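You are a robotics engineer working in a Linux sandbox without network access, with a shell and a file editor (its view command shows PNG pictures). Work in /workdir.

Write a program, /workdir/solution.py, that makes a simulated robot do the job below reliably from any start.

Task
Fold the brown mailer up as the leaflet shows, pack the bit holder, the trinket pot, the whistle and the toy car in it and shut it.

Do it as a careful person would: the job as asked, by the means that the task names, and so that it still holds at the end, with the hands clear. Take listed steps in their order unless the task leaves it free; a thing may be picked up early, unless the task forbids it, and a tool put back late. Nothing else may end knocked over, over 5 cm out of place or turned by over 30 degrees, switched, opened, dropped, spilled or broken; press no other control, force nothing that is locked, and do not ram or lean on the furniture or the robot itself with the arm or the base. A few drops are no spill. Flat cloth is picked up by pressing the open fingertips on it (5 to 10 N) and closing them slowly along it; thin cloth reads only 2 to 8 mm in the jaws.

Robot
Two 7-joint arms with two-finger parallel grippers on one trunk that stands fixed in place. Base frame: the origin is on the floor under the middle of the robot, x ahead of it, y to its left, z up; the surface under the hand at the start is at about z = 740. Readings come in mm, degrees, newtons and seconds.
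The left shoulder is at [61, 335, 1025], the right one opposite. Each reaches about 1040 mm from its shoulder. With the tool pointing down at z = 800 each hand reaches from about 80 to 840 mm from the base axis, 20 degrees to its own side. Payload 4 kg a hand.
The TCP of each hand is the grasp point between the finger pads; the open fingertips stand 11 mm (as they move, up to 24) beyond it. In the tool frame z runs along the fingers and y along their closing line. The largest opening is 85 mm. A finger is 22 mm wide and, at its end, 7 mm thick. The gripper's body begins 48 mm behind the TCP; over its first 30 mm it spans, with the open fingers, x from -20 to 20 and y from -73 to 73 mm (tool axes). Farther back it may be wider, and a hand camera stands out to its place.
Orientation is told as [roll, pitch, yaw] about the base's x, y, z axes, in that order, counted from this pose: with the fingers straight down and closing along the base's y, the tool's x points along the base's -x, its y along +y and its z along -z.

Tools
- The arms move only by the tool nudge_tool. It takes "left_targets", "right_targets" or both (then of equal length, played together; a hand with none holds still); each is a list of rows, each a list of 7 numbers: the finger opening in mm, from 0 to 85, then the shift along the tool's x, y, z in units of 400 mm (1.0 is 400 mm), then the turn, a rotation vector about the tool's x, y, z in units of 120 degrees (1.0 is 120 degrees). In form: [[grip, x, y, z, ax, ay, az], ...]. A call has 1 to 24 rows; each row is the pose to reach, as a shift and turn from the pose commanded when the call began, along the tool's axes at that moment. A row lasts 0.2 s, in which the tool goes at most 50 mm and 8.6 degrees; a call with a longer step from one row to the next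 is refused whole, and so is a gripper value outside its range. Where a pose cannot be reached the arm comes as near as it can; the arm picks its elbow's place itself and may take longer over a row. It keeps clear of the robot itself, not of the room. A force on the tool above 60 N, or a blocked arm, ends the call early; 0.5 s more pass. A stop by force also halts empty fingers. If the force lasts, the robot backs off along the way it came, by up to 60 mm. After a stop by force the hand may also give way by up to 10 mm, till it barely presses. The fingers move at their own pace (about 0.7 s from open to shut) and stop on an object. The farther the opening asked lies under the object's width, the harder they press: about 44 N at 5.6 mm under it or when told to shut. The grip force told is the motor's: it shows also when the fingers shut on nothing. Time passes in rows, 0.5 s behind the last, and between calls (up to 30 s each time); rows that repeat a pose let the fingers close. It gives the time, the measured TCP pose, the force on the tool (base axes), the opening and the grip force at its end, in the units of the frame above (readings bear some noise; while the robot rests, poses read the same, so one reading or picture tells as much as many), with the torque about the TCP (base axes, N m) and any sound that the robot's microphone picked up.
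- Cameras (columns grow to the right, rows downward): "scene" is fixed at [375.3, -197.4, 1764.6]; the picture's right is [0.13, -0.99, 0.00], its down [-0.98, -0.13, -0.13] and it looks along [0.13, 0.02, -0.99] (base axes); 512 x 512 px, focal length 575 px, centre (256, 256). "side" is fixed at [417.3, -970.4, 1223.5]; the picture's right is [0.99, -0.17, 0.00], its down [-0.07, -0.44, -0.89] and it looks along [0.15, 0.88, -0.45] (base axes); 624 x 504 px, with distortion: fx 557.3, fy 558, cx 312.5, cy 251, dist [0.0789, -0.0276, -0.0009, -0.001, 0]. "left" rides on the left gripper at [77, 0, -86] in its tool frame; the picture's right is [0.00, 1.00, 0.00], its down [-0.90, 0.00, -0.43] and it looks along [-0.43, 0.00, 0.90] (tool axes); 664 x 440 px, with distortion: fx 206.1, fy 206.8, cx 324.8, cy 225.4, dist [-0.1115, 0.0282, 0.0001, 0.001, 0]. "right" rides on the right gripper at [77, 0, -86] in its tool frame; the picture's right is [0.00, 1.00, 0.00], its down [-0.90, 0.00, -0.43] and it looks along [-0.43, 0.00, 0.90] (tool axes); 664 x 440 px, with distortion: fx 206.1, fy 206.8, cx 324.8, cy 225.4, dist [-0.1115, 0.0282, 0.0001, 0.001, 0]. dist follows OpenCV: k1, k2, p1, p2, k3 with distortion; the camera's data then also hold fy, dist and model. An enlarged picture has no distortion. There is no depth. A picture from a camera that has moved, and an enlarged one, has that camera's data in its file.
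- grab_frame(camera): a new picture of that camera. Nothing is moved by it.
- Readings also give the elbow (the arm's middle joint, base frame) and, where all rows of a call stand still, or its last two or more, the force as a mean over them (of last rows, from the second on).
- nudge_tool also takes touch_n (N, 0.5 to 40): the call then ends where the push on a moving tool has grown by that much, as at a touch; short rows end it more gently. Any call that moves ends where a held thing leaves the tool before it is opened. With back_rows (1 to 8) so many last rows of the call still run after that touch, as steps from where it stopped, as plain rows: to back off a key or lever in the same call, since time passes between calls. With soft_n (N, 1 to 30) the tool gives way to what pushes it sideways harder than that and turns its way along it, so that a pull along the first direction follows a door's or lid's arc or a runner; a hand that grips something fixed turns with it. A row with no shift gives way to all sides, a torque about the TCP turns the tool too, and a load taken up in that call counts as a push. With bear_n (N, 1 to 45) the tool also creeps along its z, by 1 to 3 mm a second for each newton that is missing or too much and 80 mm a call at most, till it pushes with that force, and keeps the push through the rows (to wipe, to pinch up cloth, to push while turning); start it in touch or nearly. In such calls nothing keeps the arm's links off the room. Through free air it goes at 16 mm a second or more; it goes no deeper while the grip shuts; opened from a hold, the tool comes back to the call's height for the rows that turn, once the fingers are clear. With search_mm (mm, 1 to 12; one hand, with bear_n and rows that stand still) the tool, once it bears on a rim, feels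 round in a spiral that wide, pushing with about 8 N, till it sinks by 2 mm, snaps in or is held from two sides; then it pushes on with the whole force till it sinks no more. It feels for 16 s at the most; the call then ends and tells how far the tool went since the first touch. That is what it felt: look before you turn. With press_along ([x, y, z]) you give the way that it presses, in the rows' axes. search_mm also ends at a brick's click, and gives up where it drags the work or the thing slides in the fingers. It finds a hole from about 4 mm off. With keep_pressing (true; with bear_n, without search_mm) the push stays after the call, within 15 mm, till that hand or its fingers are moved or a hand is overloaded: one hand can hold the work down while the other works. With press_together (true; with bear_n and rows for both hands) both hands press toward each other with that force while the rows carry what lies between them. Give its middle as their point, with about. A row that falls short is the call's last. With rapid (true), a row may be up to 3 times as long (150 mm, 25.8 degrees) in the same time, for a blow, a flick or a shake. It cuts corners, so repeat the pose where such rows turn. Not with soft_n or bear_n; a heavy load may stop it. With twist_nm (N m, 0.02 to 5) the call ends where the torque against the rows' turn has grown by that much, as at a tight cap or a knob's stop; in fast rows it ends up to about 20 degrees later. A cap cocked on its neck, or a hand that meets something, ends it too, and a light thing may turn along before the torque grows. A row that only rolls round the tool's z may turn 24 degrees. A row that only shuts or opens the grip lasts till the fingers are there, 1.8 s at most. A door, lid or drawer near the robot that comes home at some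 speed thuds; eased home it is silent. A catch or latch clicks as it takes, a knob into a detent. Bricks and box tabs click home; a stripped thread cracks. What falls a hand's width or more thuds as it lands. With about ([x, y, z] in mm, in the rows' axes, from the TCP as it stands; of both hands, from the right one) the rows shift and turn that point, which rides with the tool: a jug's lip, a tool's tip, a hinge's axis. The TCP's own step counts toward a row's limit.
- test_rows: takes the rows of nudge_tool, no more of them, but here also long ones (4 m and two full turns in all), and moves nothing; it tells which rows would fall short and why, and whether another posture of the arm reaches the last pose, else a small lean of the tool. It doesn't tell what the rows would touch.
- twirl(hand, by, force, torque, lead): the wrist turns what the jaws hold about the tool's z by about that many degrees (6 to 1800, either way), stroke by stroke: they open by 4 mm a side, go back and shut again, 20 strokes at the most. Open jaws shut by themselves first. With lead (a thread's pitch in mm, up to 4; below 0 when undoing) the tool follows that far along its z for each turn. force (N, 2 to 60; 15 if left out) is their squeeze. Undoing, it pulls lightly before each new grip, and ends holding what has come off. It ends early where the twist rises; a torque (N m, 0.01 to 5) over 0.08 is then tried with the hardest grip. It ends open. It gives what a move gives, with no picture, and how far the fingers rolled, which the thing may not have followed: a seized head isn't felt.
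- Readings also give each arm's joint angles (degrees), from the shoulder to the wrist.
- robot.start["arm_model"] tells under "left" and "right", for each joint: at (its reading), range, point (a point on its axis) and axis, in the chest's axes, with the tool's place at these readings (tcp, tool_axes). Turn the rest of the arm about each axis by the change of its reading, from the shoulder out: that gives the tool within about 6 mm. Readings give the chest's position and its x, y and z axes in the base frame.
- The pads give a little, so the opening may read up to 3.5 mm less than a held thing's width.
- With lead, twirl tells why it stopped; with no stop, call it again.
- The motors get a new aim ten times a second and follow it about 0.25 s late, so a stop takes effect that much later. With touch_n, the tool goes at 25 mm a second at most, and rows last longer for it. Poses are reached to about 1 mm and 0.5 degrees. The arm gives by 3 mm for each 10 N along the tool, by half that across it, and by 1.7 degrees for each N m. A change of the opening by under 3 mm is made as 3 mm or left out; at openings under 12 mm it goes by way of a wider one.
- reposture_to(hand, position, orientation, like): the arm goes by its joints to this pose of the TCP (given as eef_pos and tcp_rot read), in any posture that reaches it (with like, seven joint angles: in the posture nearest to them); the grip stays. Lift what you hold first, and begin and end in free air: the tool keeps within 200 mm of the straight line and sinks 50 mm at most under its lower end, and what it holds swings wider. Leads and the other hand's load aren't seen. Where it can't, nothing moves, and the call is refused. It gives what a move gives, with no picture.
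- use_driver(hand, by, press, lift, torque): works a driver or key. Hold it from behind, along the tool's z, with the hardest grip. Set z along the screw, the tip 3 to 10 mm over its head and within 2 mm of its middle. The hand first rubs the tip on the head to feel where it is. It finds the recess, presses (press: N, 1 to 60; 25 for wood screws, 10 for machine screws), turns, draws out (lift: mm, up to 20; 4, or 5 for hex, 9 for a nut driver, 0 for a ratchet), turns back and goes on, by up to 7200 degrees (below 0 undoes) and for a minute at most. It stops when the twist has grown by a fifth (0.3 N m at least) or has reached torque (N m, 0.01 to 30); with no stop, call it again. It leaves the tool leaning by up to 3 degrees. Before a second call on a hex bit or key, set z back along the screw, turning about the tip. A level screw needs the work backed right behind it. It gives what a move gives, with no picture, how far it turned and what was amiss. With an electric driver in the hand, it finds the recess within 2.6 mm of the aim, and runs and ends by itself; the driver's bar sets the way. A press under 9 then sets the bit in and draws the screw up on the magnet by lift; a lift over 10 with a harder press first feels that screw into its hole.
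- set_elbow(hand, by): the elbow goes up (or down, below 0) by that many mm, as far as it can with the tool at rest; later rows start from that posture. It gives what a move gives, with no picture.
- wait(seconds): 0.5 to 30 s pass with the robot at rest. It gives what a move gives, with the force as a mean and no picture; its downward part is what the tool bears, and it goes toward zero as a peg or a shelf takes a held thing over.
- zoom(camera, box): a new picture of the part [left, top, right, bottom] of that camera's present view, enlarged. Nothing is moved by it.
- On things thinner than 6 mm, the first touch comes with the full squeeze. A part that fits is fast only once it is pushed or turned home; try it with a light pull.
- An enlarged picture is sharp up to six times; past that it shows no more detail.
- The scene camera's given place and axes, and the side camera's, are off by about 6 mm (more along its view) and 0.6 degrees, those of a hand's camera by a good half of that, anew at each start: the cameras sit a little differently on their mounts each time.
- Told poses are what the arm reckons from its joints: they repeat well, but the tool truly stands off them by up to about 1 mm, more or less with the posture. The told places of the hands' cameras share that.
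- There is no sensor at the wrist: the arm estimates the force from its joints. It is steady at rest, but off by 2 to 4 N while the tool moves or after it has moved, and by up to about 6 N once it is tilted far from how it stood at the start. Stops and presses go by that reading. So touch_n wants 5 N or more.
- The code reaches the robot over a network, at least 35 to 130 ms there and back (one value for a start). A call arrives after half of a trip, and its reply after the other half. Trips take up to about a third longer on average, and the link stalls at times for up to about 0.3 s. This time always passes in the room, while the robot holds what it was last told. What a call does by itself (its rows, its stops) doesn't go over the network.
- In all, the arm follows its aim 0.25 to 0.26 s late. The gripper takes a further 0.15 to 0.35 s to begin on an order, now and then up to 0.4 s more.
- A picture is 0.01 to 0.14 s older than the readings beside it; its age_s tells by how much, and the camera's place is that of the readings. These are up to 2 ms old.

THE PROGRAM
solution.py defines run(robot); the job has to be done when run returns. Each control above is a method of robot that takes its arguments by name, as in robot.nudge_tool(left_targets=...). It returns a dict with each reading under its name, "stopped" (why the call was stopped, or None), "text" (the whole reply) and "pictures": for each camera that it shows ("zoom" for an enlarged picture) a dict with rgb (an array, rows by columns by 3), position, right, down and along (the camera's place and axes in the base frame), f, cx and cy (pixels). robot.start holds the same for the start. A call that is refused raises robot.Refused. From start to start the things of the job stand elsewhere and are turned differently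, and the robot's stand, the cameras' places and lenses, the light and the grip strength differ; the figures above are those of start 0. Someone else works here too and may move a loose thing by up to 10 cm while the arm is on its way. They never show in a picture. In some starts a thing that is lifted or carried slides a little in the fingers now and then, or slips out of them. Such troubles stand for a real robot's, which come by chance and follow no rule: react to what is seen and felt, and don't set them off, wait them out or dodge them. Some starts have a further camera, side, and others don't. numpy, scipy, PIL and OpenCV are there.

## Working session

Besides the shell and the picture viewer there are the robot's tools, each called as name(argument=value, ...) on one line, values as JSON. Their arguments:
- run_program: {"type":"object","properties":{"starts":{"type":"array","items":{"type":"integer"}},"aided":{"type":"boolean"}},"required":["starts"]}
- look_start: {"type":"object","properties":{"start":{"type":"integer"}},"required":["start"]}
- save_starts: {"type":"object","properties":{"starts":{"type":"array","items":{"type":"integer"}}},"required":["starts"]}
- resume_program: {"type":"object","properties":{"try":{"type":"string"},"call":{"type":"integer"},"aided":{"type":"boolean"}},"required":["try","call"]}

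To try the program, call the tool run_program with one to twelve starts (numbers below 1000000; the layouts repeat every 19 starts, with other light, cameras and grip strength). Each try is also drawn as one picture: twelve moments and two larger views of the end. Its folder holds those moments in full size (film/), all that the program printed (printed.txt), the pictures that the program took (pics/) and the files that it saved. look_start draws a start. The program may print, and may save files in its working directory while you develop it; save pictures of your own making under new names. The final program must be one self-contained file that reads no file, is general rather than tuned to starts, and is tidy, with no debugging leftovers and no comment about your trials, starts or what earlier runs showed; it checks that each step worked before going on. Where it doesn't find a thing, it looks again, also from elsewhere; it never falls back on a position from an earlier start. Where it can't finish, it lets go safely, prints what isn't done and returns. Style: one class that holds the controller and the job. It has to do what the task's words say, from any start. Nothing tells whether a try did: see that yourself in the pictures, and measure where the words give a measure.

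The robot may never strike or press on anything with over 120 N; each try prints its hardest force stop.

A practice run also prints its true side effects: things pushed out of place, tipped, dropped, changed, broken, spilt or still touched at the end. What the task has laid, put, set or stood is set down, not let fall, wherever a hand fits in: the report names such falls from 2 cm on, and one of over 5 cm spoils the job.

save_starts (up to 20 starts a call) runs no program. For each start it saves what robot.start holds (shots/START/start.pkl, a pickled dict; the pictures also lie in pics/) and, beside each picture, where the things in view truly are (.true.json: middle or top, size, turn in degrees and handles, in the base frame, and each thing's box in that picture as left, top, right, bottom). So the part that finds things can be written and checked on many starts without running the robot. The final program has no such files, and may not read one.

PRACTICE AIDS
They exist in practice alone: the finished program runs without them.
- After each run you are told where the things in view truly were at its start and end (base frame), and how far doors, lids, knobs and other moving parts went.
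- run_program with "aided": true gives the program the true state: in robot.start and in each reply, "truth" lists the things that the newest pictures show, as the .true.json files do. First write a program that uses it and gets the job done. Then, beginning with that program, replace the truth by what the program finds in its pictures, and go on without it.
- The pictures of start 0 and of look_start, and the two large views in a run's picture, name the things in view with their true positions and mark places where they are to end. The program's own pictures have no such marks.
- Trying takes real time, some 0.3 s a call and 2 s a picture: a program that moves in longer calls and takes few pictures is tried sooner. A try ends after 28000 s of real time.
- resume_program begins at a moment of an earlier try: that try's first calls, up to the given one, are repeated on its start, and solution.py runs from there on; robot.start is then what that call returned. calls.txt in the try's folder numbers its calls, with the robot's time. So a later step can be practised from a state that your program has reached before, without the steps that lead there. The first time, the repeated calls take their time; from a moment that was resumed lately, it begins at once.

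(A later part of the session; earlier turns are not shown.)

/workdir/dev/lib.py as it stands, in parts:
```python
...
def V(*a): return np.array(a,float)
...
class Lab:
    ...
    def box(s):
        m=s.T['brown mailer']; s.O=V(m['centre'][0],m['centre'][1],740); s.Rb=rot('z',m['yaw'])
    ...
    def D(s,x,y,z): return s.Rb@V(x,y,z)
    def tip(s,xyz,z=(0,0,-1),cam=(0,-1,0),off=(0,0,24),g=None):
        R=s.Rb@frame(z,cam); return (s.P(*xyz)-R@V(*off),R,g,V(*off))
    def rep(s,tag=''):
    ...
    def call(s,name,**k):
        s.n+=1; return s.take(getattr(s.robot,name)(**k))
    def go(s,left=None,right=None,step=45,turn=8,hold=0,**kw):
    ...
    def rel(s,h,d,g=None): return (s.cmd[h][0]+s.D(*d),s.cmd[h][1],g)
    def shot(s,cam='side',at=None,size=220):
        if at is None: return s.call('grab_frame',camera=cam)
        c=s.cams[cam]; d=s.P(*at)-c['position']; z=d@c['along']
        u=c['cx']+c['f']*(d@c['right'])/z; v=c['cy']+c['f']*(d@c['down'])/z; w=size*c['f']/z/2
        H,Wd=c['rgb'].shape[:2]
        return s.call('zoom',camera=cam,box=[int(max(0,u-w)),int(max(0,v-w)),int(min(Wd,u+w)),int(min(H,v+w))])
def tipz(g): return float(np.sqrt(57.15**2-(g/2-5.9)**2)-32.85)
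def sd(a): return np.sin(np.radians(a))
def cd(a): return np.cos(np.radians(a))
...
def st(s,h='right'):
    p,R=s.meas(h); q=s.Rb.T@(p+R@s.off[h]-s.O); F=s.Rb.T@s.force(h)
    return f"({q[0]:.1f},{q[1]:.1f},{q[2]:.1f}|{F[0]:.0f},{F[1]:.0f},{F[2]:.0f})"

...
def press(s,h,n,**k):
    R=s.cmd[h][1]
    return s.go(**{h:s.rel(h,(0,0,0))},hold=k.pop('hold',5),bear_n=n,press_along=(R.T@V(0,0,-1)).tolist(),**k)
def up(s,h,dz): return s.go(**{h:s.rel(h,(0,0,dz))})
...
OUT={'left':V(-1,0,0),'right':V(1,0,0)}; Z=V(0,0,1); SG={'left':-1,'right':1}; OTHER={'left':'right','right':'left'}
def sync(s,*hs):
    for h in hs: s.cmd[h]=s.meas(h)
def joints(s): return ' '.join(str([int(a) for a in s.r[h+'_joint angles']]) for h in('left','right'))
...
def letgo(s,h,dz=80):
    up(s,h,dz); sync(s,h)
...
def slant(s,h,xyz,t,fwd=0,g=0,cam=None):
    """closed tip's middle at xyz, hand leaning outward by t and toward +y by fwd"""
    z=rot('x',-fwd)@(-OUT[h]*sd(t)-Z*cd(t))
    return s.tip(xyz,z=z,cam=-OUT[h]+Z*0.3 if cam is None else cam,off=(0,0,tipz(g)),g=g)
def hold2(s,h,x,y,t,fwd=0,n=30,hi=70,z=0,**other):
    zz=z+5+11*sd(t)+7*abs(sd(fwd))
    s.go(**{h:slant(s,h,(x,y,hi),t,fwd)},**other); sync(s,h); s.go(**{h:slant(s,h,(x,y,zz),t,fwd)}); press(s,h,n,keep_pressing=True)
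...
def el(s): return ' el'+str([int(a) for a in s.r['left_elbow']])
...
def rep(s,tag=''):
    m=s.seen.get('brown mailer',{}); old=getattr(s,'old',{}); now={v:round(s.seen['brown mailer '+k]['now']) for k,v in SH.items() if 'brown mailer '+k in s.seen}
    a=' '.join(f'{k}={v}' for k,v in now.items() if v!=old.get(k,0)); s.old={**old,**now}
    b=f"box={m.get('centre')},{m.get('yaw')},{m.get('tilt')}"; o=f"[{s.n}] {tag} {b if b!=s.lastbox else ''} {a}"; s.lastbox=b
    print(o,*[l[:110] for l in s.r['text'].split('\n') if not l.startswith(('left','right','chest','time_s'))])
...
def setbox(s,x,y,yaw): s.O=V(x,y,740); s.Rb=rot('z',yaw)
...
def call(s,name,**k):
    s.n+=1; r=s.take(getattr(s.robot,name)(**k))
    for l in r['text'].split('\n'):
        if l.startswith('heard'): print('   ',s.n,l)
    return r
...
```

View /workdir/pics/m.png

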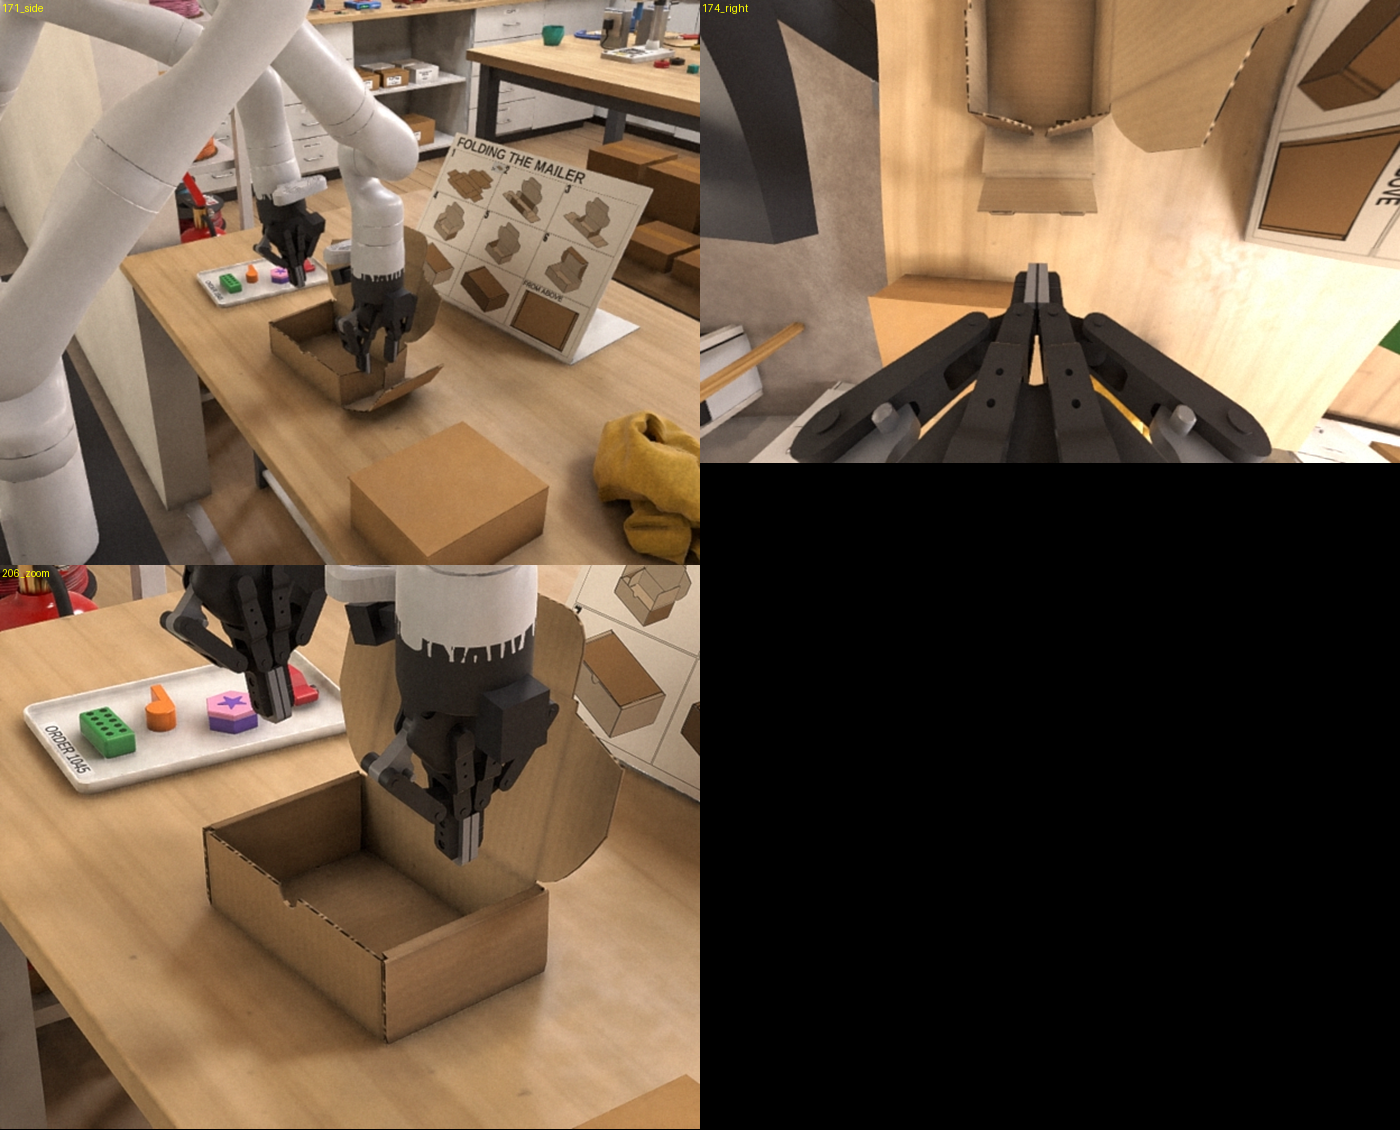

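```bash
cd /workdir; cat > dev/rect.py <<'E'
import json,sys,numpy as np,cv2
from PIL import Image
def cam(path):
    c=json.load(open(path[:-4]+'.json')); c['rgb']=np.array(Image.open(path).convert('RGB')); return c
def proj(c,P):
    d=np.asarray(P,float)-np.array(c['position']); w=d@c['along']; x=d@c['right']/w; y=d@c['down']/w
    if c.get('dist') is not None:
        k1,k2,p1,p2,k3=c['dist']; r=x*x+y*y; g=1+r*(k1+r*(k2+r*k3)); x,y=x*g+2*p1*x*y+p2*(r+2*x*x),y*g+p1*(r+2*y*y)+2*p2*x*y
    return c['cx']+c['f']*x,c['cy']+c.get('fy',c['f'])*y
def rect(c,pose,xr,yr,res,z=742.8):
    X,Y=np.meshgrid(np.arange(*xr,res),np.arange(yr[1],yr[0],-res)); a=np.radians(pose[2])
    P=np.stack([pose[0]+X*np.cos(a)-Y*np.sin(a),pose[1]+X*np.sin(a)+Y*np.cos(a),np.full_like(X,z)],-1); u,v=proj(c,P)
    return cv2.remap(c['rgb'],(u-.5).astype('f4'),(v-.5).astype('f4'),cv2.INTER_CUBIC)
if __name__=='__main__':
    c=cam('runs/002_start5/pics/007_zoom.png'); print({k:v for k,v in c.items() if k!='rgb'})
    m=[t for t in json.load(open('shots/5/pics/000_scene.true.json'))['things'] if t['name']=='brown mailer'][0]; print(m)
    im=rect(c,(*m['centre'][:2],m['yaw']),(-240.,240),(-140,310),1/3).astype(float); im=np.clip((im-im.mean((0,1)))*2.5+140,0,255).astype('u1').copy()
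    for x in range(-240,240,20):
        for y in range(-140,310,20): cv2.circle(im,((x+240)*3,(310-y)*3),1+(x%100==0 and y%100==0)*2,(0,0,255),-1)
    Image.fromarray(im).save('pics/m.png')
E
python3 dev/rect.py; cat shots/11/pics/000_left.json
```

```text
{'position': [14.6, -42.1, 2104.5], 'right': [-0.0406, -0.9992, 0.0], 'down': [-0.9433, 0.0384, -0.3298], 'along': [0.3295, -0.0134, -0.944], 'f': 1385.1, 'cx': 130.0, 'cy': 189.0, 'age_s': 0.028}
{'name': 'brown mailer', 'centre': [327.0, -186.0, 741.0], 'size': [196.0, 123.0, 3.0], 'yaw': -96.0, 'tilt': 0, 'foot_top_z': [740.0, 743.0], 'box': [272, 300, 373, 367]}
{"position": [395.9, 267.8, 1109.5], "right": [-0.0007, 1.0, 0.0002], "down": [0.9025, 0.0006, 0.4306], "along": [0.4306, 0.0004, -0.9025], "f": 206.1, "cx": 324.8, "cy": 225.4, "fy": 206.8, "dist": [-0.1115, 0.0282, 0.0001, 0.001, 0], "model": "radial", "age_s": 0.026}
```

View /workdir/pics/m.png

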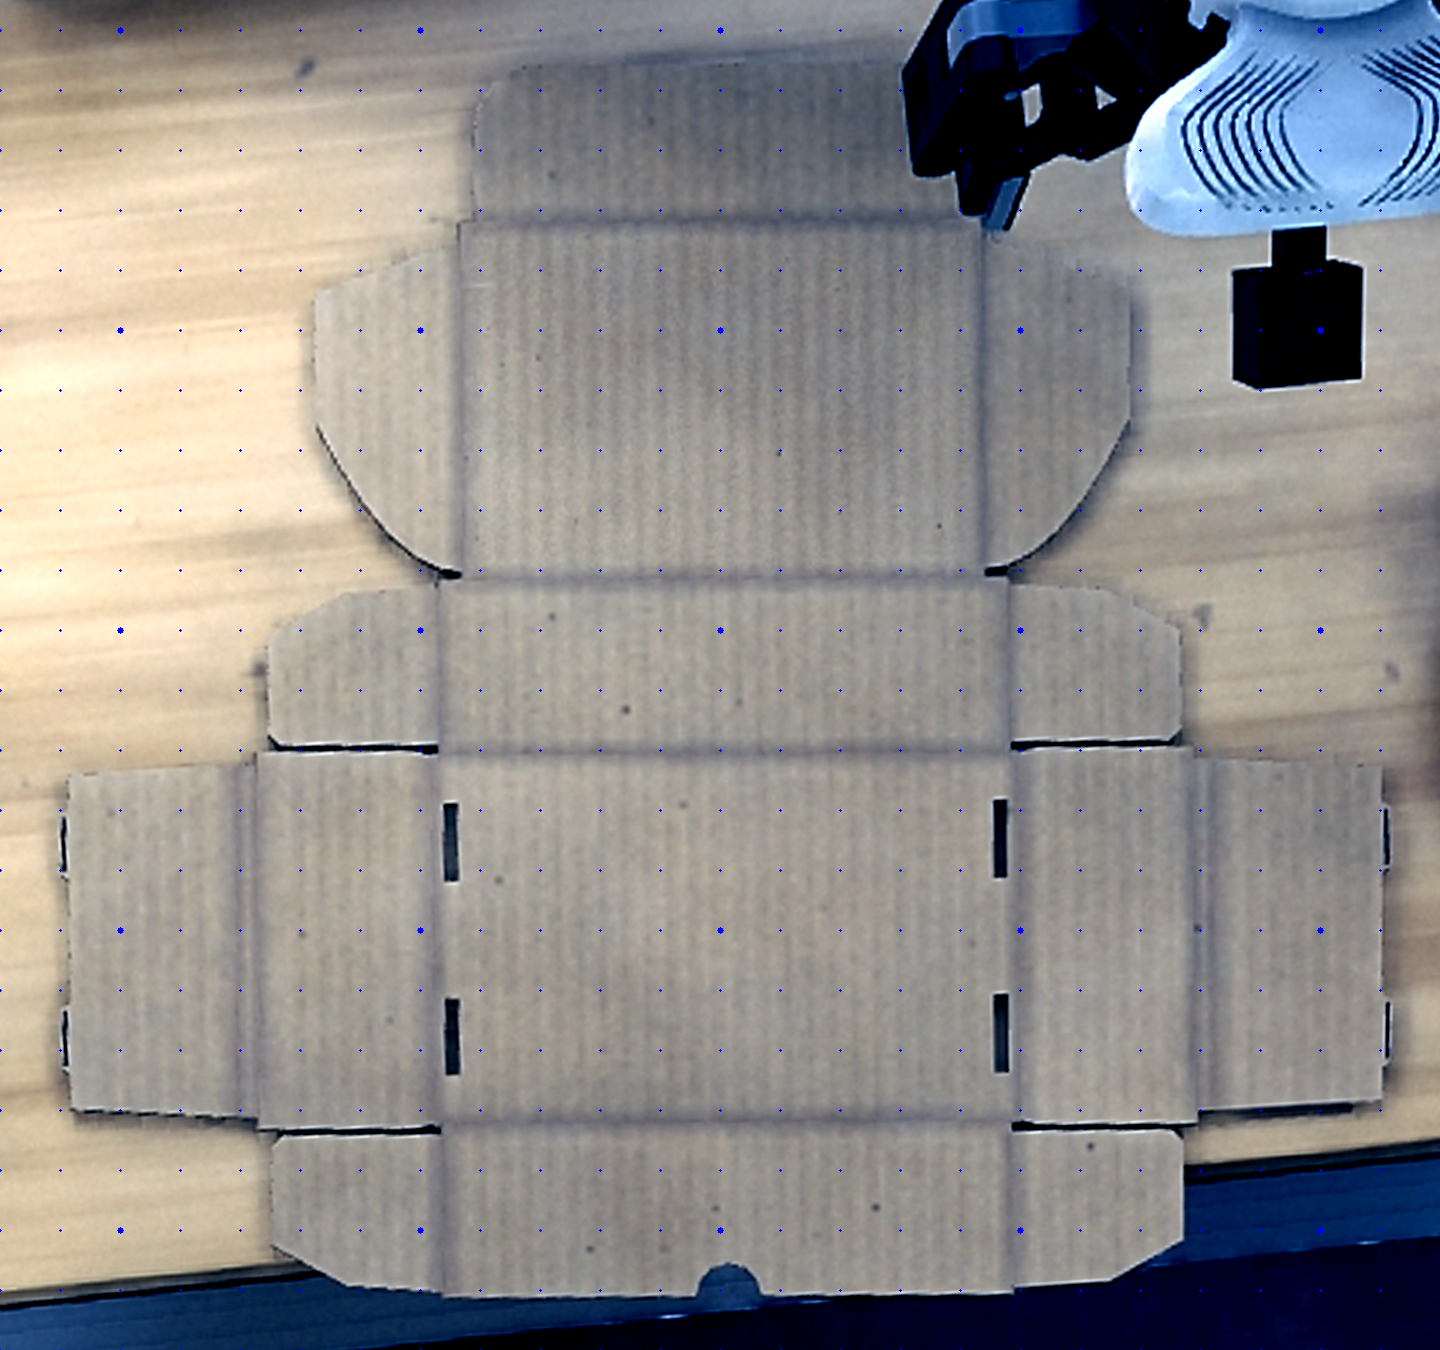

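```bash
cd /workdir
cat >> dev/lib.py <<'E'
H0=V(0,65.4,59.3)
def wing(s,h,lam=78,r=30,up_=32):
    sg=SG[h]; u=V(0,cd(lam),sd(lam)); n=V(0,-sd(lam),cd(lam))
    def E(a,gap=0):
        fw=-20*np.clip((a-50)/80,0,1); d=OUT[h]*cd(a)+n*sd(a); m=OUT[h]*sd(a)-n*cd(a)
        R=s.Rb.T@slant(s,h,H0,40,fw)[1]; sup=11*abs(m@R[:,0])+7*abs(m@R[:,1])
        return slant(s,h,H0+OUT[h]*87.5+u*(up_+a/8)+r*d+m*(1.4+gap+sup),40,fw)
    a=E(0,25); s.go(**{h:[(a[0]+s.D(sg*70,0,60),*a[1:]),(a[0]+s.D(sg*40,0,10),*a[1:]),a]}); sync(s,h); print(joints(s),el(s))
    for A in((0,10,20,30),(40,50,60),(70,80,90),(100,110,120,132)): s.go(**{h:[E(a) for a in A]}); s.rep(f'wing {A[-1]}'+st(s,h))
    print(joints(s),el(s)); s.call('wait',seconds=5)
    s.go(**{h:[E(a) for a in np.linspace(132,60,7)]+[E(60,15),E(60,50)]}); s.rep('set')
def tuck(s,h,x=30):
    def G(lam,lean,g,r=22):
        a=90+lean; t=V(0,cd(a),sd(a)); p=H0+119.6*V(0,cd(lam),sd(lam))+t*r+OUT[h]*x
        return s.tip(p,z=-t,cam=-OUT[h],off=(0,0,tipz(0)),g=g)
    s.go(**{h:[G(80,0,70,100)]}); sync(s,h); print(joints(s),el(s)); s.go(**{h:G(80,0,70)}); s.go(**{h:G(80,0,0)},hold=3); s.rep(f'grip {s.r[h+"_width"]}'+st(s,h)); s.carry=1
    for a in((60,10),(40,22),(28,32),(18,40)): s.go(**{h:G(*a,0)},step=20,turn=5); s.rep(f'{a}'+st(s,h))
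    print(joints(s),el(s)); s.call('wait',seconds=4); s.go(**{h:[G(30,30,0),G(50,20,0),G(60,25,0)]},step=20); s.rep('back'+st(s,h))
    s.go(**{h:G(60,25,40)},hold=2); s.carry=0; s.go(**{h:G(60,25,40,90)}); s.rep('set')
E
cat > dev/e12.py <<'E'
def run(robot):
    s=Lab(robot); setbox(s,524,-172,-83); s.show=''; s.cams=s.call('grab_frame',camera='side')['pictures']
    s.go(right=slant(s,'right',(200,30,150),20)); hold2(s,'left',-35,0,25,n=25,hi=110); wing(s,'right'); letgo(s,'left',110); s.go(left=slant(s,'left',(-190,30,150),20)); s.shot('scene'); s.box()
    hold2(s,'right',35,0,25,n=25,hi=120); wing(s,'left'); letgo(s,'right',110); s.go(right=slant(s,'right',(150,-20,260),0)); s.shot('scene'); s.box()
    hold2(s,'left',-40,-10,30,n=25,hi=120); tuck(s,'right'); s.shot('side',(0,40,100),400)
E
cat dev/lib.py dev/e12.py > solution.py
```

```text
(no output)
```

resume_program(try="060_start11", call=167, aided=true)

```text
start 11: the program ran to its end; ended at 376 s after 17 calls; force stops 1, the hardest at 90 N; side effects: order box right side is still touched; order box right roll is still touched; picture: runs/061_start11/film.png
truly, at the start (base frame, mm): brown mailer middle [428.0, -128.0, 741.0], turned -88.0 degrees; bit holder middle [482.0, 169.0, 753.0], turned -90.0 degrees; brown mailer inside top [432.0, -128.0, 743.0], turned -88.0 degrees; trinket pot middle [580.0, 148.0, 753.0], turned -83.0 degrees; whistle middle [531.0, 188.0, 752.0], turned -98.0 degrees; toy car middle [641.0, 170.0, 754.0], turned -87.0 degrees; order tray middle [556.0, 170.0, 746.0], turned -93.0 degrees; brown mailer right back ear middle [522.0, -246.0, 741.0], turned to 0.0 degrees (shut 90.0, open 0.0); brown mailer right outer wall middle [433.0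, -255.0, 741.0], turned to 0.0 degrees (shut 90.0, open 0.0); brown mailer right wall top middle [435.0, -287.0, 741.0], turned to 0.0 degrees (shut 90.0, open 0.0); brown mailer back wall middle [518.0, -124.0, 741.0], turned to -0.0 degrees (shut 90.0, open 0.0); brown mailer right inner wall middle [436.0, -319.0, 741.0], turned to 0.0 degrees (shut 90.0, open 0.0); brown mailer right lid wing middle [613.0, -228.0, 741.0], turned to 0.0 degrees (shut 90.0, open 0.0); brown mailer left inner wall middle [419.0, 64.0, 741.0], turned to 0.0 degrees (shut 90.0, open 0.0); brown mailer lid middle [607.0, -120.0, 741.0], turned to -0.0 degrees (shut 90.0, open 0.0); brown mailer right front ear middle [344.0, -254.0, 741.0], turned to 0.0 degrees (shut 90.0, open 0.0)
truly, at the end (base frame, mm): brown mailer middle [488.0, -93.0, 742.0], turned -91.0 degrees; bit holder middle [482.0, 169.0, 753.0], turned -90.0 degrees; brown mailer inside top [492.0, -94.0, 743.0], turned -91.0 degrees; trinket pot middle [580.0, 148.0, 753.0], turned -83.0 degrees; whistle middle [531.0, 188.0, 752.0], turned -98.0 degrees; toy car middle [641.0, 170.0, 754.0], turned -87.0 degrees; brown mailer right back ear middle [521.0, -189.0, 769.0], turned to 89.5 degrees (shut 90.0, open 0.0); brown mailer right lid wing middle [543.0, -187.0, 864.0], turned to 74.7 degrees (shut 90.0, open 0.0); brown mailer right wall top middle [487.0, -189.0, 800.0], turned to 83.7 degrees (shut 90.0, open 0.0); brown mailer left lid wing middle [567.0, 14.0, 859.0], turned to 0.3 degrees (shut 90.0, open 0.0); brown mailer right outer wall middle [487.0, -192.0, 771.0], turned to 89.5 degrees (shut 90.0, open 0.0); brown mailer right inner wall middle [487.0, -185.0, 772.0], turned to 95.6 degrees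 (shut 90.0, open 0.0); brown mailer right front ear middle [452.0, -188.0, 770.0], turned to 89.5 degrees (shut 90.0, open 0.0); brown mailer left wall top middle [490.0, 2.0, 800.0], turned to 82.6 degrees (shut 90.0, open 0.0); brown mailer back wall middle [550.0, -95.0, 771.0], turned to 90.2 degrees (shut 90.0, open 0.0); brown mailer lid middle [565.0, -95.0, 858.0], turned to -14.8 degrees (shut 90.0, open 0.0)
truly, parts that move: brown mailer right back ear turns from 90 (shut) to 0 (open) degrees: 0 at the start, 0 to 89.7 on the way, 89.5 at the end; brown mailer right outer wall turns from 90 (shut) to 0 (open) degrees: 0 at the start, 0 to 90.1 on the way, 89.5 at the end; brown mailer right wall top turns from 90 (shut) to 0 (open) degrees: 0 at the start, 0 to 95 on the way, 83.7 at the end; brown mailer back wall turns from 90 (shut) to 0 (open) degrees: -0 at the start, -0 to 91.3 on the way, 90.2 at the end; brown mailer right inner wall turns from 90 (shut) to 0 (open) degrees: 0 at the start, 0 to 109.5 on the way, 95.6 at the end; brown mailer right lid wing turns from 90 (shut) to 0 (open) degrees: 0 at the start, 0 to 131.1 on the way, 74.7 at the end; brown mailer left inner wall turns from 90 (shut) to 0 (open) degrees: 0 at the start, 0 to 98.3 on the way, 96.6 at the end; brown mailer lid turns from 90 (shut) to 0 (open) degrees: -0 at the start, -15.1 to -0 on the way, -14.8 at the end
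[40, 52, 7, 84, -47, 33, 84] [-28, 63, -33, 61, -9, 71, 109]  el[318, 115, 1277]
[7] wing 30(119.4,69.5,94.5|2,1,1) box=[525.0, -172.0, 741.0],-83.0,0 B=90 F=89 LBe=90 RBe=90 LFe=90 Rw=24 Lo=90 Lt=83 Li=97 Rt=84
[8] wing 60(113.7,54.4,100.0|3,4,-0)  B=91 Rw=45
[9] wing 90(98.4,44.8,107.1|4,2,-0)  Rw=86
[10] wing 132(73.6,47.3,112.2|3,0,0)  lid=-14 Rw=131
[40, 52, 7, 84, -47, 33, 84] [-42, 51, -44, 98, -17, 38, 124]  el[318, 115, 1277]
[12] set box=[526.0, -172.0, 741.0],-83.0,0 B=90 Rw=75
STOP 17 stopped in row 3 (right hand): the force on the tool passed its limit at 90 N (the readings are from after the stop); the commanded pose is now the me [33, 34, 17, 89, -35, 53, 83] [-21, 47, -31, 96, -6, 43, 102]  el[262, 201, 1371]
```

```bash
cd /workdir; cat >> dev/lib.py <<'E'
def wing(s,h,lam=78,r=30,up_=32):
    sg=SG[h]; u=V(0,cd(lam),sd(lam)); n=V(0,-sd(lam),cd(lam))
    def E(a,gap=0):
        fw=-20*np.clip((a-50)/80,0,1); d=OUT[h]*cd(a)+n*sd(a); m=OUT[h]*sd(a)-n*cd(a)
        R=s.Rb.T@slant(s,h,H0,40,fw)[1]; sup=11*abs(m@R[:,0])+7*abs(m@R[:,1])
        return slant(s,h,H0+OUT[h]*87.5+u*(up_+a/8)+r*d+m*(1.4+gap+sup),40,fw)
    a=E(0,20); s.go(**{h:[(a[0]+s.D(sg*80,0,40),*a[1:]),(a[0]+s.D(sg*40,0,10),*a[1:]),a]}); sync(s,h); print(joints(s),el(s))
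    s.go(**{h:[E(a) for a in np.linspace(0,132,14)]}); s.rep(f'wing'+st(s,h))
    print(joints(s),el(s)); s.call('wait',seconds=5)
    s.go(**{h:[E(a) for a in np.linspace(132,60,7)]+[E(60,15),E(60,50)]}); s.rep('set')
def inbox(s,h,n=25):
    s.go(**{h:[slant(s,h,(SG[h]*170,-50,130),20),slant(s,h,(SG[h]*60,-50,130),20),slant(s,h,(SG[h]*10,-20,100),20)]}); hold2(s,h,SG[h]*10,-5,20,n=n,hi=60)
def outbox(s,h):
    s.go(**{h:[slant(s,h,(SG[h]*10,-5,60),20),slant(s,h,(SG[h]*10,-20,100),20),slant(s,h,(SG[h]*60,-50,130),20),slant(s,h,(SG[h]*200,-50,150),20)]}); sync(s,h)
E
cat > dev/e12.py <<'E'
def run(robot):
    s=Lab(robot); setbox(s,526,-172,-83); s.show=''; s.cams=s.call('grab_frame',camera='side')['pictures']
    outbox(s,'left'); s.shot('scene'); s.box(); s.rep('out')
    inbox(s,'right'); s.rep('in'); wing(s,'left'); outbox(s,'right'); s.go(right=slant(s,'right',(200,-20,300),0)); s.shot('scene'); s.box()
    inbox(s,'left'); s.rep('in'); tuck(s,'right'); s.shot('side',(0,40,100),400)
E
cat dev/lib.py dev/e12.py > solution.py
```

```text
(no output)
```

resume_program(try="061_start11", call=179, aided=true)

```text
start 11: the program ran to its end; ended at 425 s after 30 calls; force stops 0; side effects: order box is still touched; picture: runs/062_start11/film.png
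truly, at the start (base frame, mm): brown mailer middle [428.0, -128.0, 741.0], turned -88.0 degrees; bit holder middle [482.0, 169.0, 753.0], turned -90.0 degrees; brown mailer inside top [432.0, -128.0, 743.0], turned -88.0 degrees; trinket pot middle [580.0, 148.0, 753.0], turned -83.0 degrees; whistle middle [531.0, 188.0, 752.0], turned -98.0 degrees; toy car middle [641.0, 170.0, 754.0], turned -87.0 degrees; order tray middle [556.0, 170.0, 746.0], turned -93.0 degrees; brown mailer right back ear middle [522.0, -246.0, 741.0], turned to 0.0 degrees (shut 90.0, open 0.0); brown mailer right outer wall middle [433.0, -255.0, 741.0], turned to 0.0 degrees (shut 90.0, open 0.0); brown mailer right wall top middle [435.0, -287.0, 741.0], turned to 0.0 degrees (shut 90.0, open 0.0); brown mailer back wall middle [518.0, -124.0, 741.0], turned to -0.0 degrees (shut 90.0, open 0.0); brown mailer right inner wall middle [436.0, -319.0, 741.0], turned to 0.0 degrees (shut 90.0, open 0.0); brown mailer right lid wing middle [613.0, -228.0, 741.0], turned to 0.0 degrees (shut 90.0, open 0.0); brown mailer left inner wall middle [419.0, 64.0, 741.0], turned to 0.0 degrees (shut 90.0, open 0.0); brown mailer lid middle [607.0, -120.0, 741.0], turned to -0.0 degrees (shut 90.0, open 0.0); brown mailer right front ear middle [344.0, -254.0, 741.0], turned to 0.0 degrees (shut 90.0, open 0.0)
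truly, at the end (base frame, mm): brown mailer middle [529.0, -176.0, 741.0], turned -84.0 degrees; bit holder middle [482.0, 169.0, 753.0], turned -90.0 degrees; brown mailer inside top [533.0, -175.0, 743.0], turned -84.0 degrees; trinket pot middle [580.0, 148.0, 753.0], turned -83.0 degrees; whistle middle [531.0, 188.0, 752.0], turned -98.0 degrees; toy car middle [641.0, 170.0, 754.0], turned -87.0 degrees; brown mailer front wall middle [468.0, -182.0, 770.0], turned to 89.5 degrees (shut 90.0, open 0.0); brown mailer back wall middle [591.0, -169.0, 771.0], turned to 89.9 degrees (shut 90.0, open 0.0); brown mailer left inner wall middle [519.0, -85.0, 772.0], turned to 96.7 degrees (shut 90.0, open 0.0); brown mailer left outer wall middle [519.0, -78.0, 771.0], turned to 89.6 degrees (shut 90.0, open 0.0); brown mailer left wall top middle [519.0, -81.0, 800.0], turned to 82.6 degrees (shut 90.0, open 0.0); brown mailer tuck flap middle [642.0, -163.0, 925.0], turned to 56.6 degrees (shut 90.0, open 0.0); brown mailer right inner wall middle [539.0, -267.0, 772.0], turned to 95.6 degrees (shut 90.0, open 0.0); brown mailer right outer wall middle [540.0, -274.0, 771.0], turned to 89.6 degrees (shut 90.0, open 0.0); brown mailer right front ear middle [506.0, -274.0, 769.0], turned to 89.5 degrees (shut 90.0, open 0.0); brown mailer right wall top middle [540.0, -270.0, 800.0], turned to 83.6 degrees (shut 90.0, open 0.0)
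truly, parts that move: brown mailer right back ear turns from 90 (shut) to 0 (open) degrees: 0 at the start, 0 to 89.6 on the way, 89.5 at the end; brown mailer right outer wall turns from 90 (shut) to 0 (open) degrees: 0 at the start, 0 to 89.6 on the way, 89.6 at the end; brown mailer right wall top turns from 90 (shut) to 0 (open) degrees: 0 at the start, 0 to 83.6 on the way, 83.6 at the end; brown mailer back wall turns from 90 (shut) to 0 (open) degrees: -0 at the start, -0 to 91.3 on the way, 89.9 at the end; brown mailer right inner wall turns from 90 (shut) to 0 (open) degrees: 0 at the start, 0 to 95.6 on the way, 95.6 at the end; brown mailer right lid wing turns from 90 (shut) to 0 (open) degrees: 0 at the start, 0 to 131.1 on the way, 73.8 at the end; brown mailer left inner wall turns from 90 (shut) to 0 (open) degrees: 0 at the start, 0 to 96.7 on the way, 96.7 at the end; brown mailer lid turns from 90 (shut) to 0 (open) degrees: -0 at the start, -68.5 to -0 on the way, -31.6 at the end
[3] out box=[526.0, -173.0, 741.0],-83.0,0 RBe=90 LFe=90 RFe=90 lid=-15 Rw=75 Lt=83 Ro=90 Rt=84 Ri=96
[7] in  B=90 F=89 Lo=90 Li=97
[20, 50, 5, 83, -61, 47, 109] [-12, 49, -25, 99, -1, 34, 92]  el[365, 225, 1295]
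[9] wing(-74.4,46.3,113.4|-5,-0,-1) box=[528.0, -174.0, 741.0],-84.0,0 B=91 lid=-11 Lw=129
[24, 39, -7, 105, -101, 17, 151] [-12, 49, -25, 99, -1, 34, 92]  el[306, 222, 1348]
[11] set  B=90 Lw=75
[18] in box=[528.0, -175.0, 741.0],-84.0,0 LBe=90
[47, 56, 13, 74, -39, 40, 71] [3, 40, -24, 52, 15, 90, 73]  el[302, 76, 1258]
[21] grip 3.2(28.7,86.5,199.0|4,-2,1) box=[529.0, -175.0, 741.0],-84.0,0 tuck=10
[22] (60, 10)(28.3,121.3,185.7|0,0,5)  B=87 lid=-26 tuck=38 Rw=74
[23] (40, 22)(28.4,149.8,158.5|3,1,4)  B=86 lid=-45 tuck=70
[24] (28, 32)(28.2,160.1,136.1|0,-1,4)  lid=-57 tuck=93
[25] (18, 40)(28.0,165.4,114.7|2,1,3)  B=87 lid=-68 tuck=111
[47, 56, 13, 74, -39, 40, 71] [26, 37, 15, 107, 37, -3, 40]  el[302, 76, 1258]
[27] back(28.5,116.5,182.4|2,2,2) box=[529.0, -176.0, 741.0],-84.0,0 B=90 lid=-31 tuck=57
[29] set  F=90
```

```bash
cd /workdir
cat >> dev/lib.py <<'E'
def ridgehold(s,h,n=25):
    S=lambda x,z:slant(s,h,(SG[h]*x,-10,z),25,0,cam=OUT[h])
    s.go(**{h:slant(s,h,(SG[h]*200,-30,150),10,cam=BACK)}); s.go(**{h:[S(170,130),S(110,100)]}); sync(s,h); s.go(**{h:S(100,68)},step=15); press(s,h,n,keep_pressing=True); s.rep('ridgehold'+st(s,h)); print(joints(s),el(s))
def shut(s,h,x=28):
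    H=V(0,63,59.4)+OUT[h]*x; u=lambda a:V(0,cd(a),sd(a))
    def G(Q,lean,g): return s.tip(Q-u(lean)*g/2,z=-u(90+lean),cam=-OUT[h],off=(0,0,tipz(g)),g=g)
    def A(lam,g=85,s_=95):
        Q=H+s_*u(lam)+1.4*u(lam-90) if lam>=90 else H+119.6*u(lam)+V(0,1.4,-24.6)
        return G(Q,0,g)
    def B(lam,phi):
        Q=H+95*u(lam)+1.4*u(lam-90); T=H+119.6*u(lam)+33*u(lam+phi)+1.4*u(lam+phi-90); d=Q-T
        return G(Q,np.degrees(np.arctan2(d[2],d[1])),np.linalg.norm(d))
    s.go(**{h:G(H+V(0,90,180),0,85)}); sync(s,h); print(joints(s),el(s)); s.go(**{h:G(H+V(0,90,75),0,85)})
    for L in((55,65,75,90),(100,110,120),(130,140),(145,150)): s.go(**{h:[A(a) for a in L]},step=15); s.rep(f'lam {L[-1]}'+st(s,h))
    s.go(**{h:A(150,54)},hold=3); s.rep('touch'+st(s,h))
    for L in(((150,60),(150,70),(150,80)),((150,90),(150,103)),((155,103),(160,102))): s.go(**{h:[B(*a) for a in L]},step=5,turn=3,hold=2); s.rep(f'{L[-1]} {s.r[h+"_width"]}'+st(s,h))
    s.shot('side',(0,0,80),300)
    Q=lambda lam:H+95*u(lam)+1.4*u(lam-90)
    s.go(**{h:[G(Q(162),35,46),G(Q(164),20,46),G(Q(166),0,46)]},step=6,turn=4); s.rep('in'+st(s,h))
    s.go(**{h:[G(Q(172),0,46),G(Q(177),0,46)]},step=6); s.rep('down'+st(s,h)); up(s,h,50); s.rep('up')
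    s.go(**{h:slant(s,h,(SG[h]*x,-45,90),0)},hold=2); s.go(**{h:slant(s,h,(SG[h]*x,-45,68),0)},step=8); press(s,h,15); s.rep('pressed'+st(s,h)); up(s,h,80); s.rep('up')
E
cat > dev/e12.py <<'E'
def run(robot):
    s=Lab(robot); setbox(s,529,-176,-84); s.show=''; s.cams=s.call('grab_frame',camera='side')['pictures']
    s.go(right=slant(s,'right',(100,60,280),0)); outbox(s,'left'); s.shot('scene'); s.box(); s.rep('out')
    ridgehold(s,'left'); shut(s,'right'); letgo(s,'left'); s.call('wait',seconds=10); s.rep('end'); s.shot('side',(0,0,60),300)
E
cat dev/lib.py dev/e12.py > solution.py
```

```text
(no output)
```

resume_program(try="062_start11", call=209, aided=true)

```text
start 11: the program ran to its end; ended at 470 s after 25 calls; force stops 1, the hardest at 62 N; side effects: order box lid is still touched; order box flap is still touched; order box left side is still touched; picture: runs/063_start11/film.png
truly, at the start (base frame, mm): brown mailer middle [428.0, -128.0, 741.0], turned -88.0 degrees; bit holder middle [482.0, 169.0, 753.0], turned -90.0 degrees; brown mailer inside top [432.0, -128.0, 743.0], turned -88.0 degrees; trinket pot middle [580.0, 148.0, 753.0], turned -83.0 degrees; whistle middle [531.0, 188.0, 752.0], turned -98.0 degrees; toy car middle [641.0, 170.0, 754.0], turned -87.0 degrees; order tray middle [556.0, 170.0, 746.0], turned -93.0 degrees; brown mailer right back ear middle [522.0, -246.0, 741.0], turned to 0.0 degrees (shut 90.0, open 0.0); brown mailer right outer wall middle [433.0, -255.0, 741.0], turned to 0.0 degrees (shut 90.0, open 0.0); brown mailer right wall top middle [435.0, -287.0, 741.0], turned to 0.0 degrees (shut 90.0, open 0.0); brown mailer back wall middle [518.0, -124.0, 741.0], turned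 to -0.0 degrees (shut 90.0, open 0.0); brown mailer right inner wall middle [436.0, -319.0, 741.0], turned to 0.0 degrees (shut 90.0, open 0.0); brown mailer right lid wing middle [613.0, -228.0, 741.0], turned to 0.0 degrees (shut 90.0, open 0.0); brown mailer left inner wall middle [419.0, 64.0, 741.0], turned to 0.0 degrees (shut 90.0, open 0.0); brown mailer lid middle [607.0, -120.0, 741.0], turned to -0.0 degrees (shut 90.0, open 0.0); brown mailer right front ear middle [344.0, -254.0, 741.0], turned to 0.0 degrees (shut 90.0, open 0.0)
truly, at the end (base frame, mm): brown mailer middle [450.0, -182.0, 742.0], turned -94.0 degrees; bit holder middle [482.0, 169.0, 753.0], turned -90.0 degrees; brown mailer inside top [454.0, -183.0, 743.0], turned -94.0 degrees; trinket pot middle [580.0, 148.0, 753.0], turned -83.0 degrees; whistle middle [531.0, 188.0, 752.0], turned -98.0 degrees; toy car middle [641.0, 170.0, 754.0], turned -87.0 degrees; brown mailer lid middle [515.0, -187.0, 859.0], turned to -4.5 degrees (shut 90.0, open 0.0); brown mailer tuck flap middle [498.0, -186.0, 905.0], turned to 126.3 degrees (shut 90.0, open 0.0); brown mailer left wall top middle [457.0, -87.0, 800.0], turned to 93.1 degrees (shut 90.0, open 0.0); brown mailer left outer wall middle [457.0, -84.0, 771.0], turned to 89.6 degrees (shut 90.0, open 0.0); brown mailer left inner wall middle [457.0, -91.0, 771.0], turned to 86.2 degrees (shut 90.0, open 0.0); brown mailer right lid wing middle [489.0, -280.0, 862.0], turned to 70.0 degrees (shut 90.0, open 0.0); brown mailer left lid wing middle [502.0, -91.0, 862.0], turned to 70.1 degrees (shut 90.0, open 0.0); brown mailer back wall middle [511.0, -187.0, 771.0], turned to 90.8 degrees (shut 90.0, open 0.0); brown mailer right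 wall top middle [444.0, -277.0, 800.0], turned to 94.0 degrees (shut 90.0, open 0.0); brown mailer right back ear middle [477.0, -280.0, 769.0], turned to 89.5 degrees (shut 90.0, open 0.0)
truly, parts that move: brown mailer right back ear turns from 90 (shut) to 0 (open) degrees: 0 at the start, 0 to 89.6 on the way, 89.5 at the end; brown mailer right outer wall turns from 90 (shut) to 0 (open) degrees: 0 at the start, 0 to 89.6 on the way, 89.5 at the end; brown mailer right wall top turns from 90 (shut) to 0 (open) degrees: 0 at the start, 0 to 95.7 on the way, 94 at the end; brown mailer back wall turns from 90 (shut) to 0 (open) degrees: -0 at the start, -0 to 91.4 on the way, 90.8 at the end; brown mailer right inner wall turns from 90 (shut) to 0 (open) degrees: 0 at the start, 0 to 95.6 on the way, 85 at the end; brown mailer right lid wing turns from 90 (shut) to 0 (open) degrees: 0 at the start, 0 to 74.8 on the way, 70 at the end; brown mailer left inner wall turns from 90 (shut) to 0 (open) degrees: 0 at the start, 0 to 96.7 on the way, 86.2 at the end; brown mailer lid turns from 90 (shut) to 0 (open) degrees: -0 at the start, -68.5 to 26.2 on the way, -4.5 at the end
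[4] out box=[529.0, -175.0, 741.0],-84.0,0 F=90 lid=-32 tuck=57 Lw=75 Rw=74 Lo=90 Lt=83 Li=97 Rt=84
[8] ridgehold(-98.2,-9.8,59.5|-8,-7,25)  B=90 Lt=82
[57, 51, 45, 94, -74, 57, -73] [-4, 34, -21, 60, 11, 86, 81]  el[241, 54, 1285]
[57, 51, 45, 94, -74, 57, -73] [5, 44, -19, 53, 13, 84, 75]  el[241, 54, 1285]
[11] lam 90(26.2,22.0,154.8|-1,2,1)  lid=-1 tuck=64
[12] lam 120(28.8,-22.7,145.4|0,6,4) box=[526.0, -177.0, 741.0],-86.0,0 lid=23 Lt=90 Li=91 Rt=87
[13] lam 140(28.0,-48.8,124.9|2,3,6) box=[498.0, -181.0, 741.0],-103.0,0 lid=26 Lw=74 Lt=95 Li=86 Rt=94 Ri=85
[14] lam 150(27.3,-49.5,122.0|3,11,21)  Lw=73 Rw=73 Li=85 Rt=95
[15] touch(28.9,-37.9,116.0|6,5,11) box=[496.0, -181.0, 742.0],-104.0,0 B=91 lid=19 tuck=83 Li=86
[16] (150, 80) 64.0(28.2,-34.2,108.7|3,7,8) box=[494.0, -180.0, 742.0],-105.0,0 lid=22 tuck=102 Lt=94
[17] (150, 103) 61.1(27.7,-29.9,104.6|1,8,12) box=[492.0, -181.0, 742.0],-106.0,0 lid=26 tuck=115 Lw=72 Rw=72 Lt=95 Li=85
[18] (160, 102) 58.9(26.6,-22.4,104.7|3,18,38) box=[490.0, -181.0, 742.0],-107.0,0 tuck=126 Lw=70 Rw=70 Lo=89 Lt=96 Li=84 Rt=96 Ri=84
[20] in(29.3,-36.9,102.7|6,6,26) box=[490.0, -181.0, 741.0],-107.0,0 lid=18 tuck=105 Lo=90 Lt=95 Li=85 Rt=95 Ri=85
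[21] down(28.6,-37.7,100.3|7,-3,55)  lid=20 tuck=106
[23] up box=[446.0, -181.0, 742.0],-96.0,0 RBe=90 lid=1 Lt=93 Li=86 Rt=94
STOP 25 stopped in row 3 (right hand): the force on the tool passed its limit at 62 N (the readings are from after the stop); the commanded pose is now the me [57, 53, 44, 94, -76, 55, -72] [21, 29, 9, 102, -6, 44, 86]  el[251, 46, 1269]
```

```bash
cd /workdir
cat > dev/e12.py <<'E'
def run(robot):
    s=Lab(robot); setbox(s,526,-172,-83); s.show=''; h='right'
    for t in(10,30,30): s.call('wait',seconds=t)
    s.rep('held'); p=s.cmd[h]
    s.go(right=s.rel(h,(45,0,0)),step=10); s.rep('off'); s.call('wait',seconds=10); s.rep('later')
    for i in range(4): s.go(right=p,step=10); s.rep('in'+st(s,h)); s.go(right=s.rel(h,(45,0,0)),step=10); s.rep('off')
    s.go(right=p,step=10); s.go(right=s.rel(h,(-6,6,0)),step=2); s.rep('hard'+st(s,h)); s.go(right=s.rel(h,(-6,6,0)),step=2); s.rep('hard'+st(s,h));  s.call('wait',seconds=5); s.go(right=[p,(p[0]+s.D(45,0,0),p[1])],step=10); s.rep('off')
E
cat dev/lib.py dev/e12.py > solution.py
```

```text
(no output)
```

resume_program(try="061_start11", call=177, aided=true)

```text
start 11: the program ran to its end; ended at 474 s after 18 calls; force stops 0; side effects: order box is still touched; picture: runs/064_start11/film.png
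truly, at the start (base frame, mm): brown mailer middle [428.0, -128.0, 741.0], turned -88.0 degrees; bit holder middle [482.0, 169.0, 753.0], turned -90.0 degrees; brown mailer inside top [432.0, -128.0, 743.0], turned -88.0 degrees; trinket pot middle [580.0, 148.0, 753.0], turned -83.0 degrees; whistle middle [531.0, 188.0, 752.0], turned -98.0 degrees; toy car middle [641.0, 170.0, 754.0], turned -87.0 degrees; order tray middle [556.0, 170.0, 746.0], turned -93.0 degrees; brown mailer right back ear middle [522.0, -246.0, 741.0], turned to 0.0 degrees (shut 90.0, open 0.0); brown mailer right outer wall middle [433.0, -255.0, 741.0], turned to 0.0 degrees (shut 90.0, open 0.0); brown mailer right wall top middle [435.0, -287.0, 741.0], turned to 0.0 degrees (shut 90.0, open 0.0); brown mailer back wall middle [518.0, -124.0, 741.0], turned to -0.0 degrees (shut 90.0, open 0.0); brown mailer right inner wall middle [436.0, -319.0, 741.0], turned to 0.0 degrees (shut 90.0, open 0.0); brown mailer right lid wing middle [613.0, -228.0, 741.0], turned to 0.0 degrees (shut 90.0, open 0.0); brown mailer left inner wall middle [419.0, 64.0, 741.0], turned to 0.0 degrees (shut 90.0, open 0.0); brown mailer lid middle [607.0, -120.0, 741.0], turned to -0.0 degrees (shut 90.0, open 0.0); brown mailer right front ear middle [344.0, -254.0, 741.0], turned to 0.0 degrees (shut 90.0, open 0.0)
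truly, at the end (base frame, mm): brown mailer middle [527.0, -173.0, 741.0], turned -83.0 degrees; bit holder middle [482.0, 169.0, 753.0], turned -90.0 degrees; brown mailer inside top [531.0, -173.0, 743.0], turned -83.0 degrees; trinket pot middle [580.0, 148.0, 753.0], turned -83.0 degrees; whistle middle [531.0, 188.0, 752.0], turned -98.0 degrees; toy car middle [641.0, 170.0, 754.0], turned -87.0 degrees; brown mailer left inner wall middle [515.0, -82.0, 772.0], turned to 96.7 degrees (shut 90.0, open 0.0); brown mailer right lid wing middle [597.0, -253.0, 864.0], turned to 87.7 degrees (shut 90.0, open 0.0); brown mailer left outer wall middle [514.0, -75.0, 771.0], turned to 89.6 degrees (shut 90.0, open 0.0); brown mailer left wall top middle [515.0, -79.0, 800.0], turned to 82.6 degrees (shut 90.0, open 0.0); brown mailer left front ear middle [481.0, -83.0, 769.0], turned to 89.5 degrees (shut 90.0, open 0.0); brown mailer left back ear middle [549.0, -74.0, 770.0], turned to 89.5 degrees (shut 90.0, open 0.0); brown mailer front wall middle [466.0, -181.0, 770.0], turned to 89.5 degrees (shut 90.0, open 0.0); brown mailer back wall middle [588.0, -165.0, 771.0], turned to 89.3 degrees (shut 90.0, open 0.0); brown mailer right wall top middle [539.0, -268.0, 800.0], turned to 83.6 degrees (shut 90.0, open 0.0); brown mailer right back ear middle [573.0, -263.0, 770.0], turned to 89.5 degrees (shut 90.0, open 0.0)
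truly, parts that move: brown mailer right back ear turns from 90 (shut) to 0 (open) degrees: 0 at the start, 0 to 89.6 on the way, 89.5 at the end; brown mailer right outer wall turns from 90 (shut) to 0 (open) degrees: 0 at the start, 0 to 89.5 on the way, 89.5 at the end; brown mailer right wall top turns from 90 (shut) to 0 (open) degrees: 0 at the start, 0 to 83.6 on the way, 83.6 at the end; brown mailer back wall turns from 90 (shut) to 0 (open) degrees: -0 at the start, -0 to 91.3 on the way, 89.3 at the end; brown mailer right inner wall turns from 90 (shut) to 0 (open) degrees: 0 at the start, 0 to 95.6 on the way, 95.6 at the end; brown mailer right lid wing turns from 90 (shut) to 0 (open) degrees: 0 at the start, 0 to 148.5 on the way, 87.7 at the end; brown mailer left inner wall turns from 90 (shut) to 0 (open) degrees: 0 at the start, 0 to 96.7 on the way, 96.7 at the end; brown mailer lid turns from 90 (shut) to 0 (open) degrees: -0 at the start, -18.9 to -0 on the way, -18.9 at the end
[3] held box=[526.0, -173.0, 741.0],-83.0,0 B=90 F=89 LBe=90 LFe=90 lid=-14 Rw=130 Lo=90 Lt=83 Li=97 Rt=84
[4] off  RBe=90 Rw=76
[5] later box=[527.0, -173.0, 741.0],-83.0,0 
[6] in(72.7,45.7,112.5|1,0,2)  lid=-15 Rw=130
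[7] off  Rw=76
[8] in(72.9,46.3,112.7|4,-0,3)  F=90 Rw=130
[9] off  Rw=76
[10] in(73.1,45.8,112.8|-0,1,3)  lid=-16 Rw=129
[11] off  Rw=76
[12] in(72.4,45.2,112.5|1,1,3)  lid=-14 Rw=130
[13] off  Rw=76
[15] hard(67.4,51.6,112.6|2,0,2)  lid=-18 Rw=139
[16] hard(61.2,57.7,112.4|2,-1,3)  B=89 lid=-19 Rw=148
[18] off  Rw=88
```

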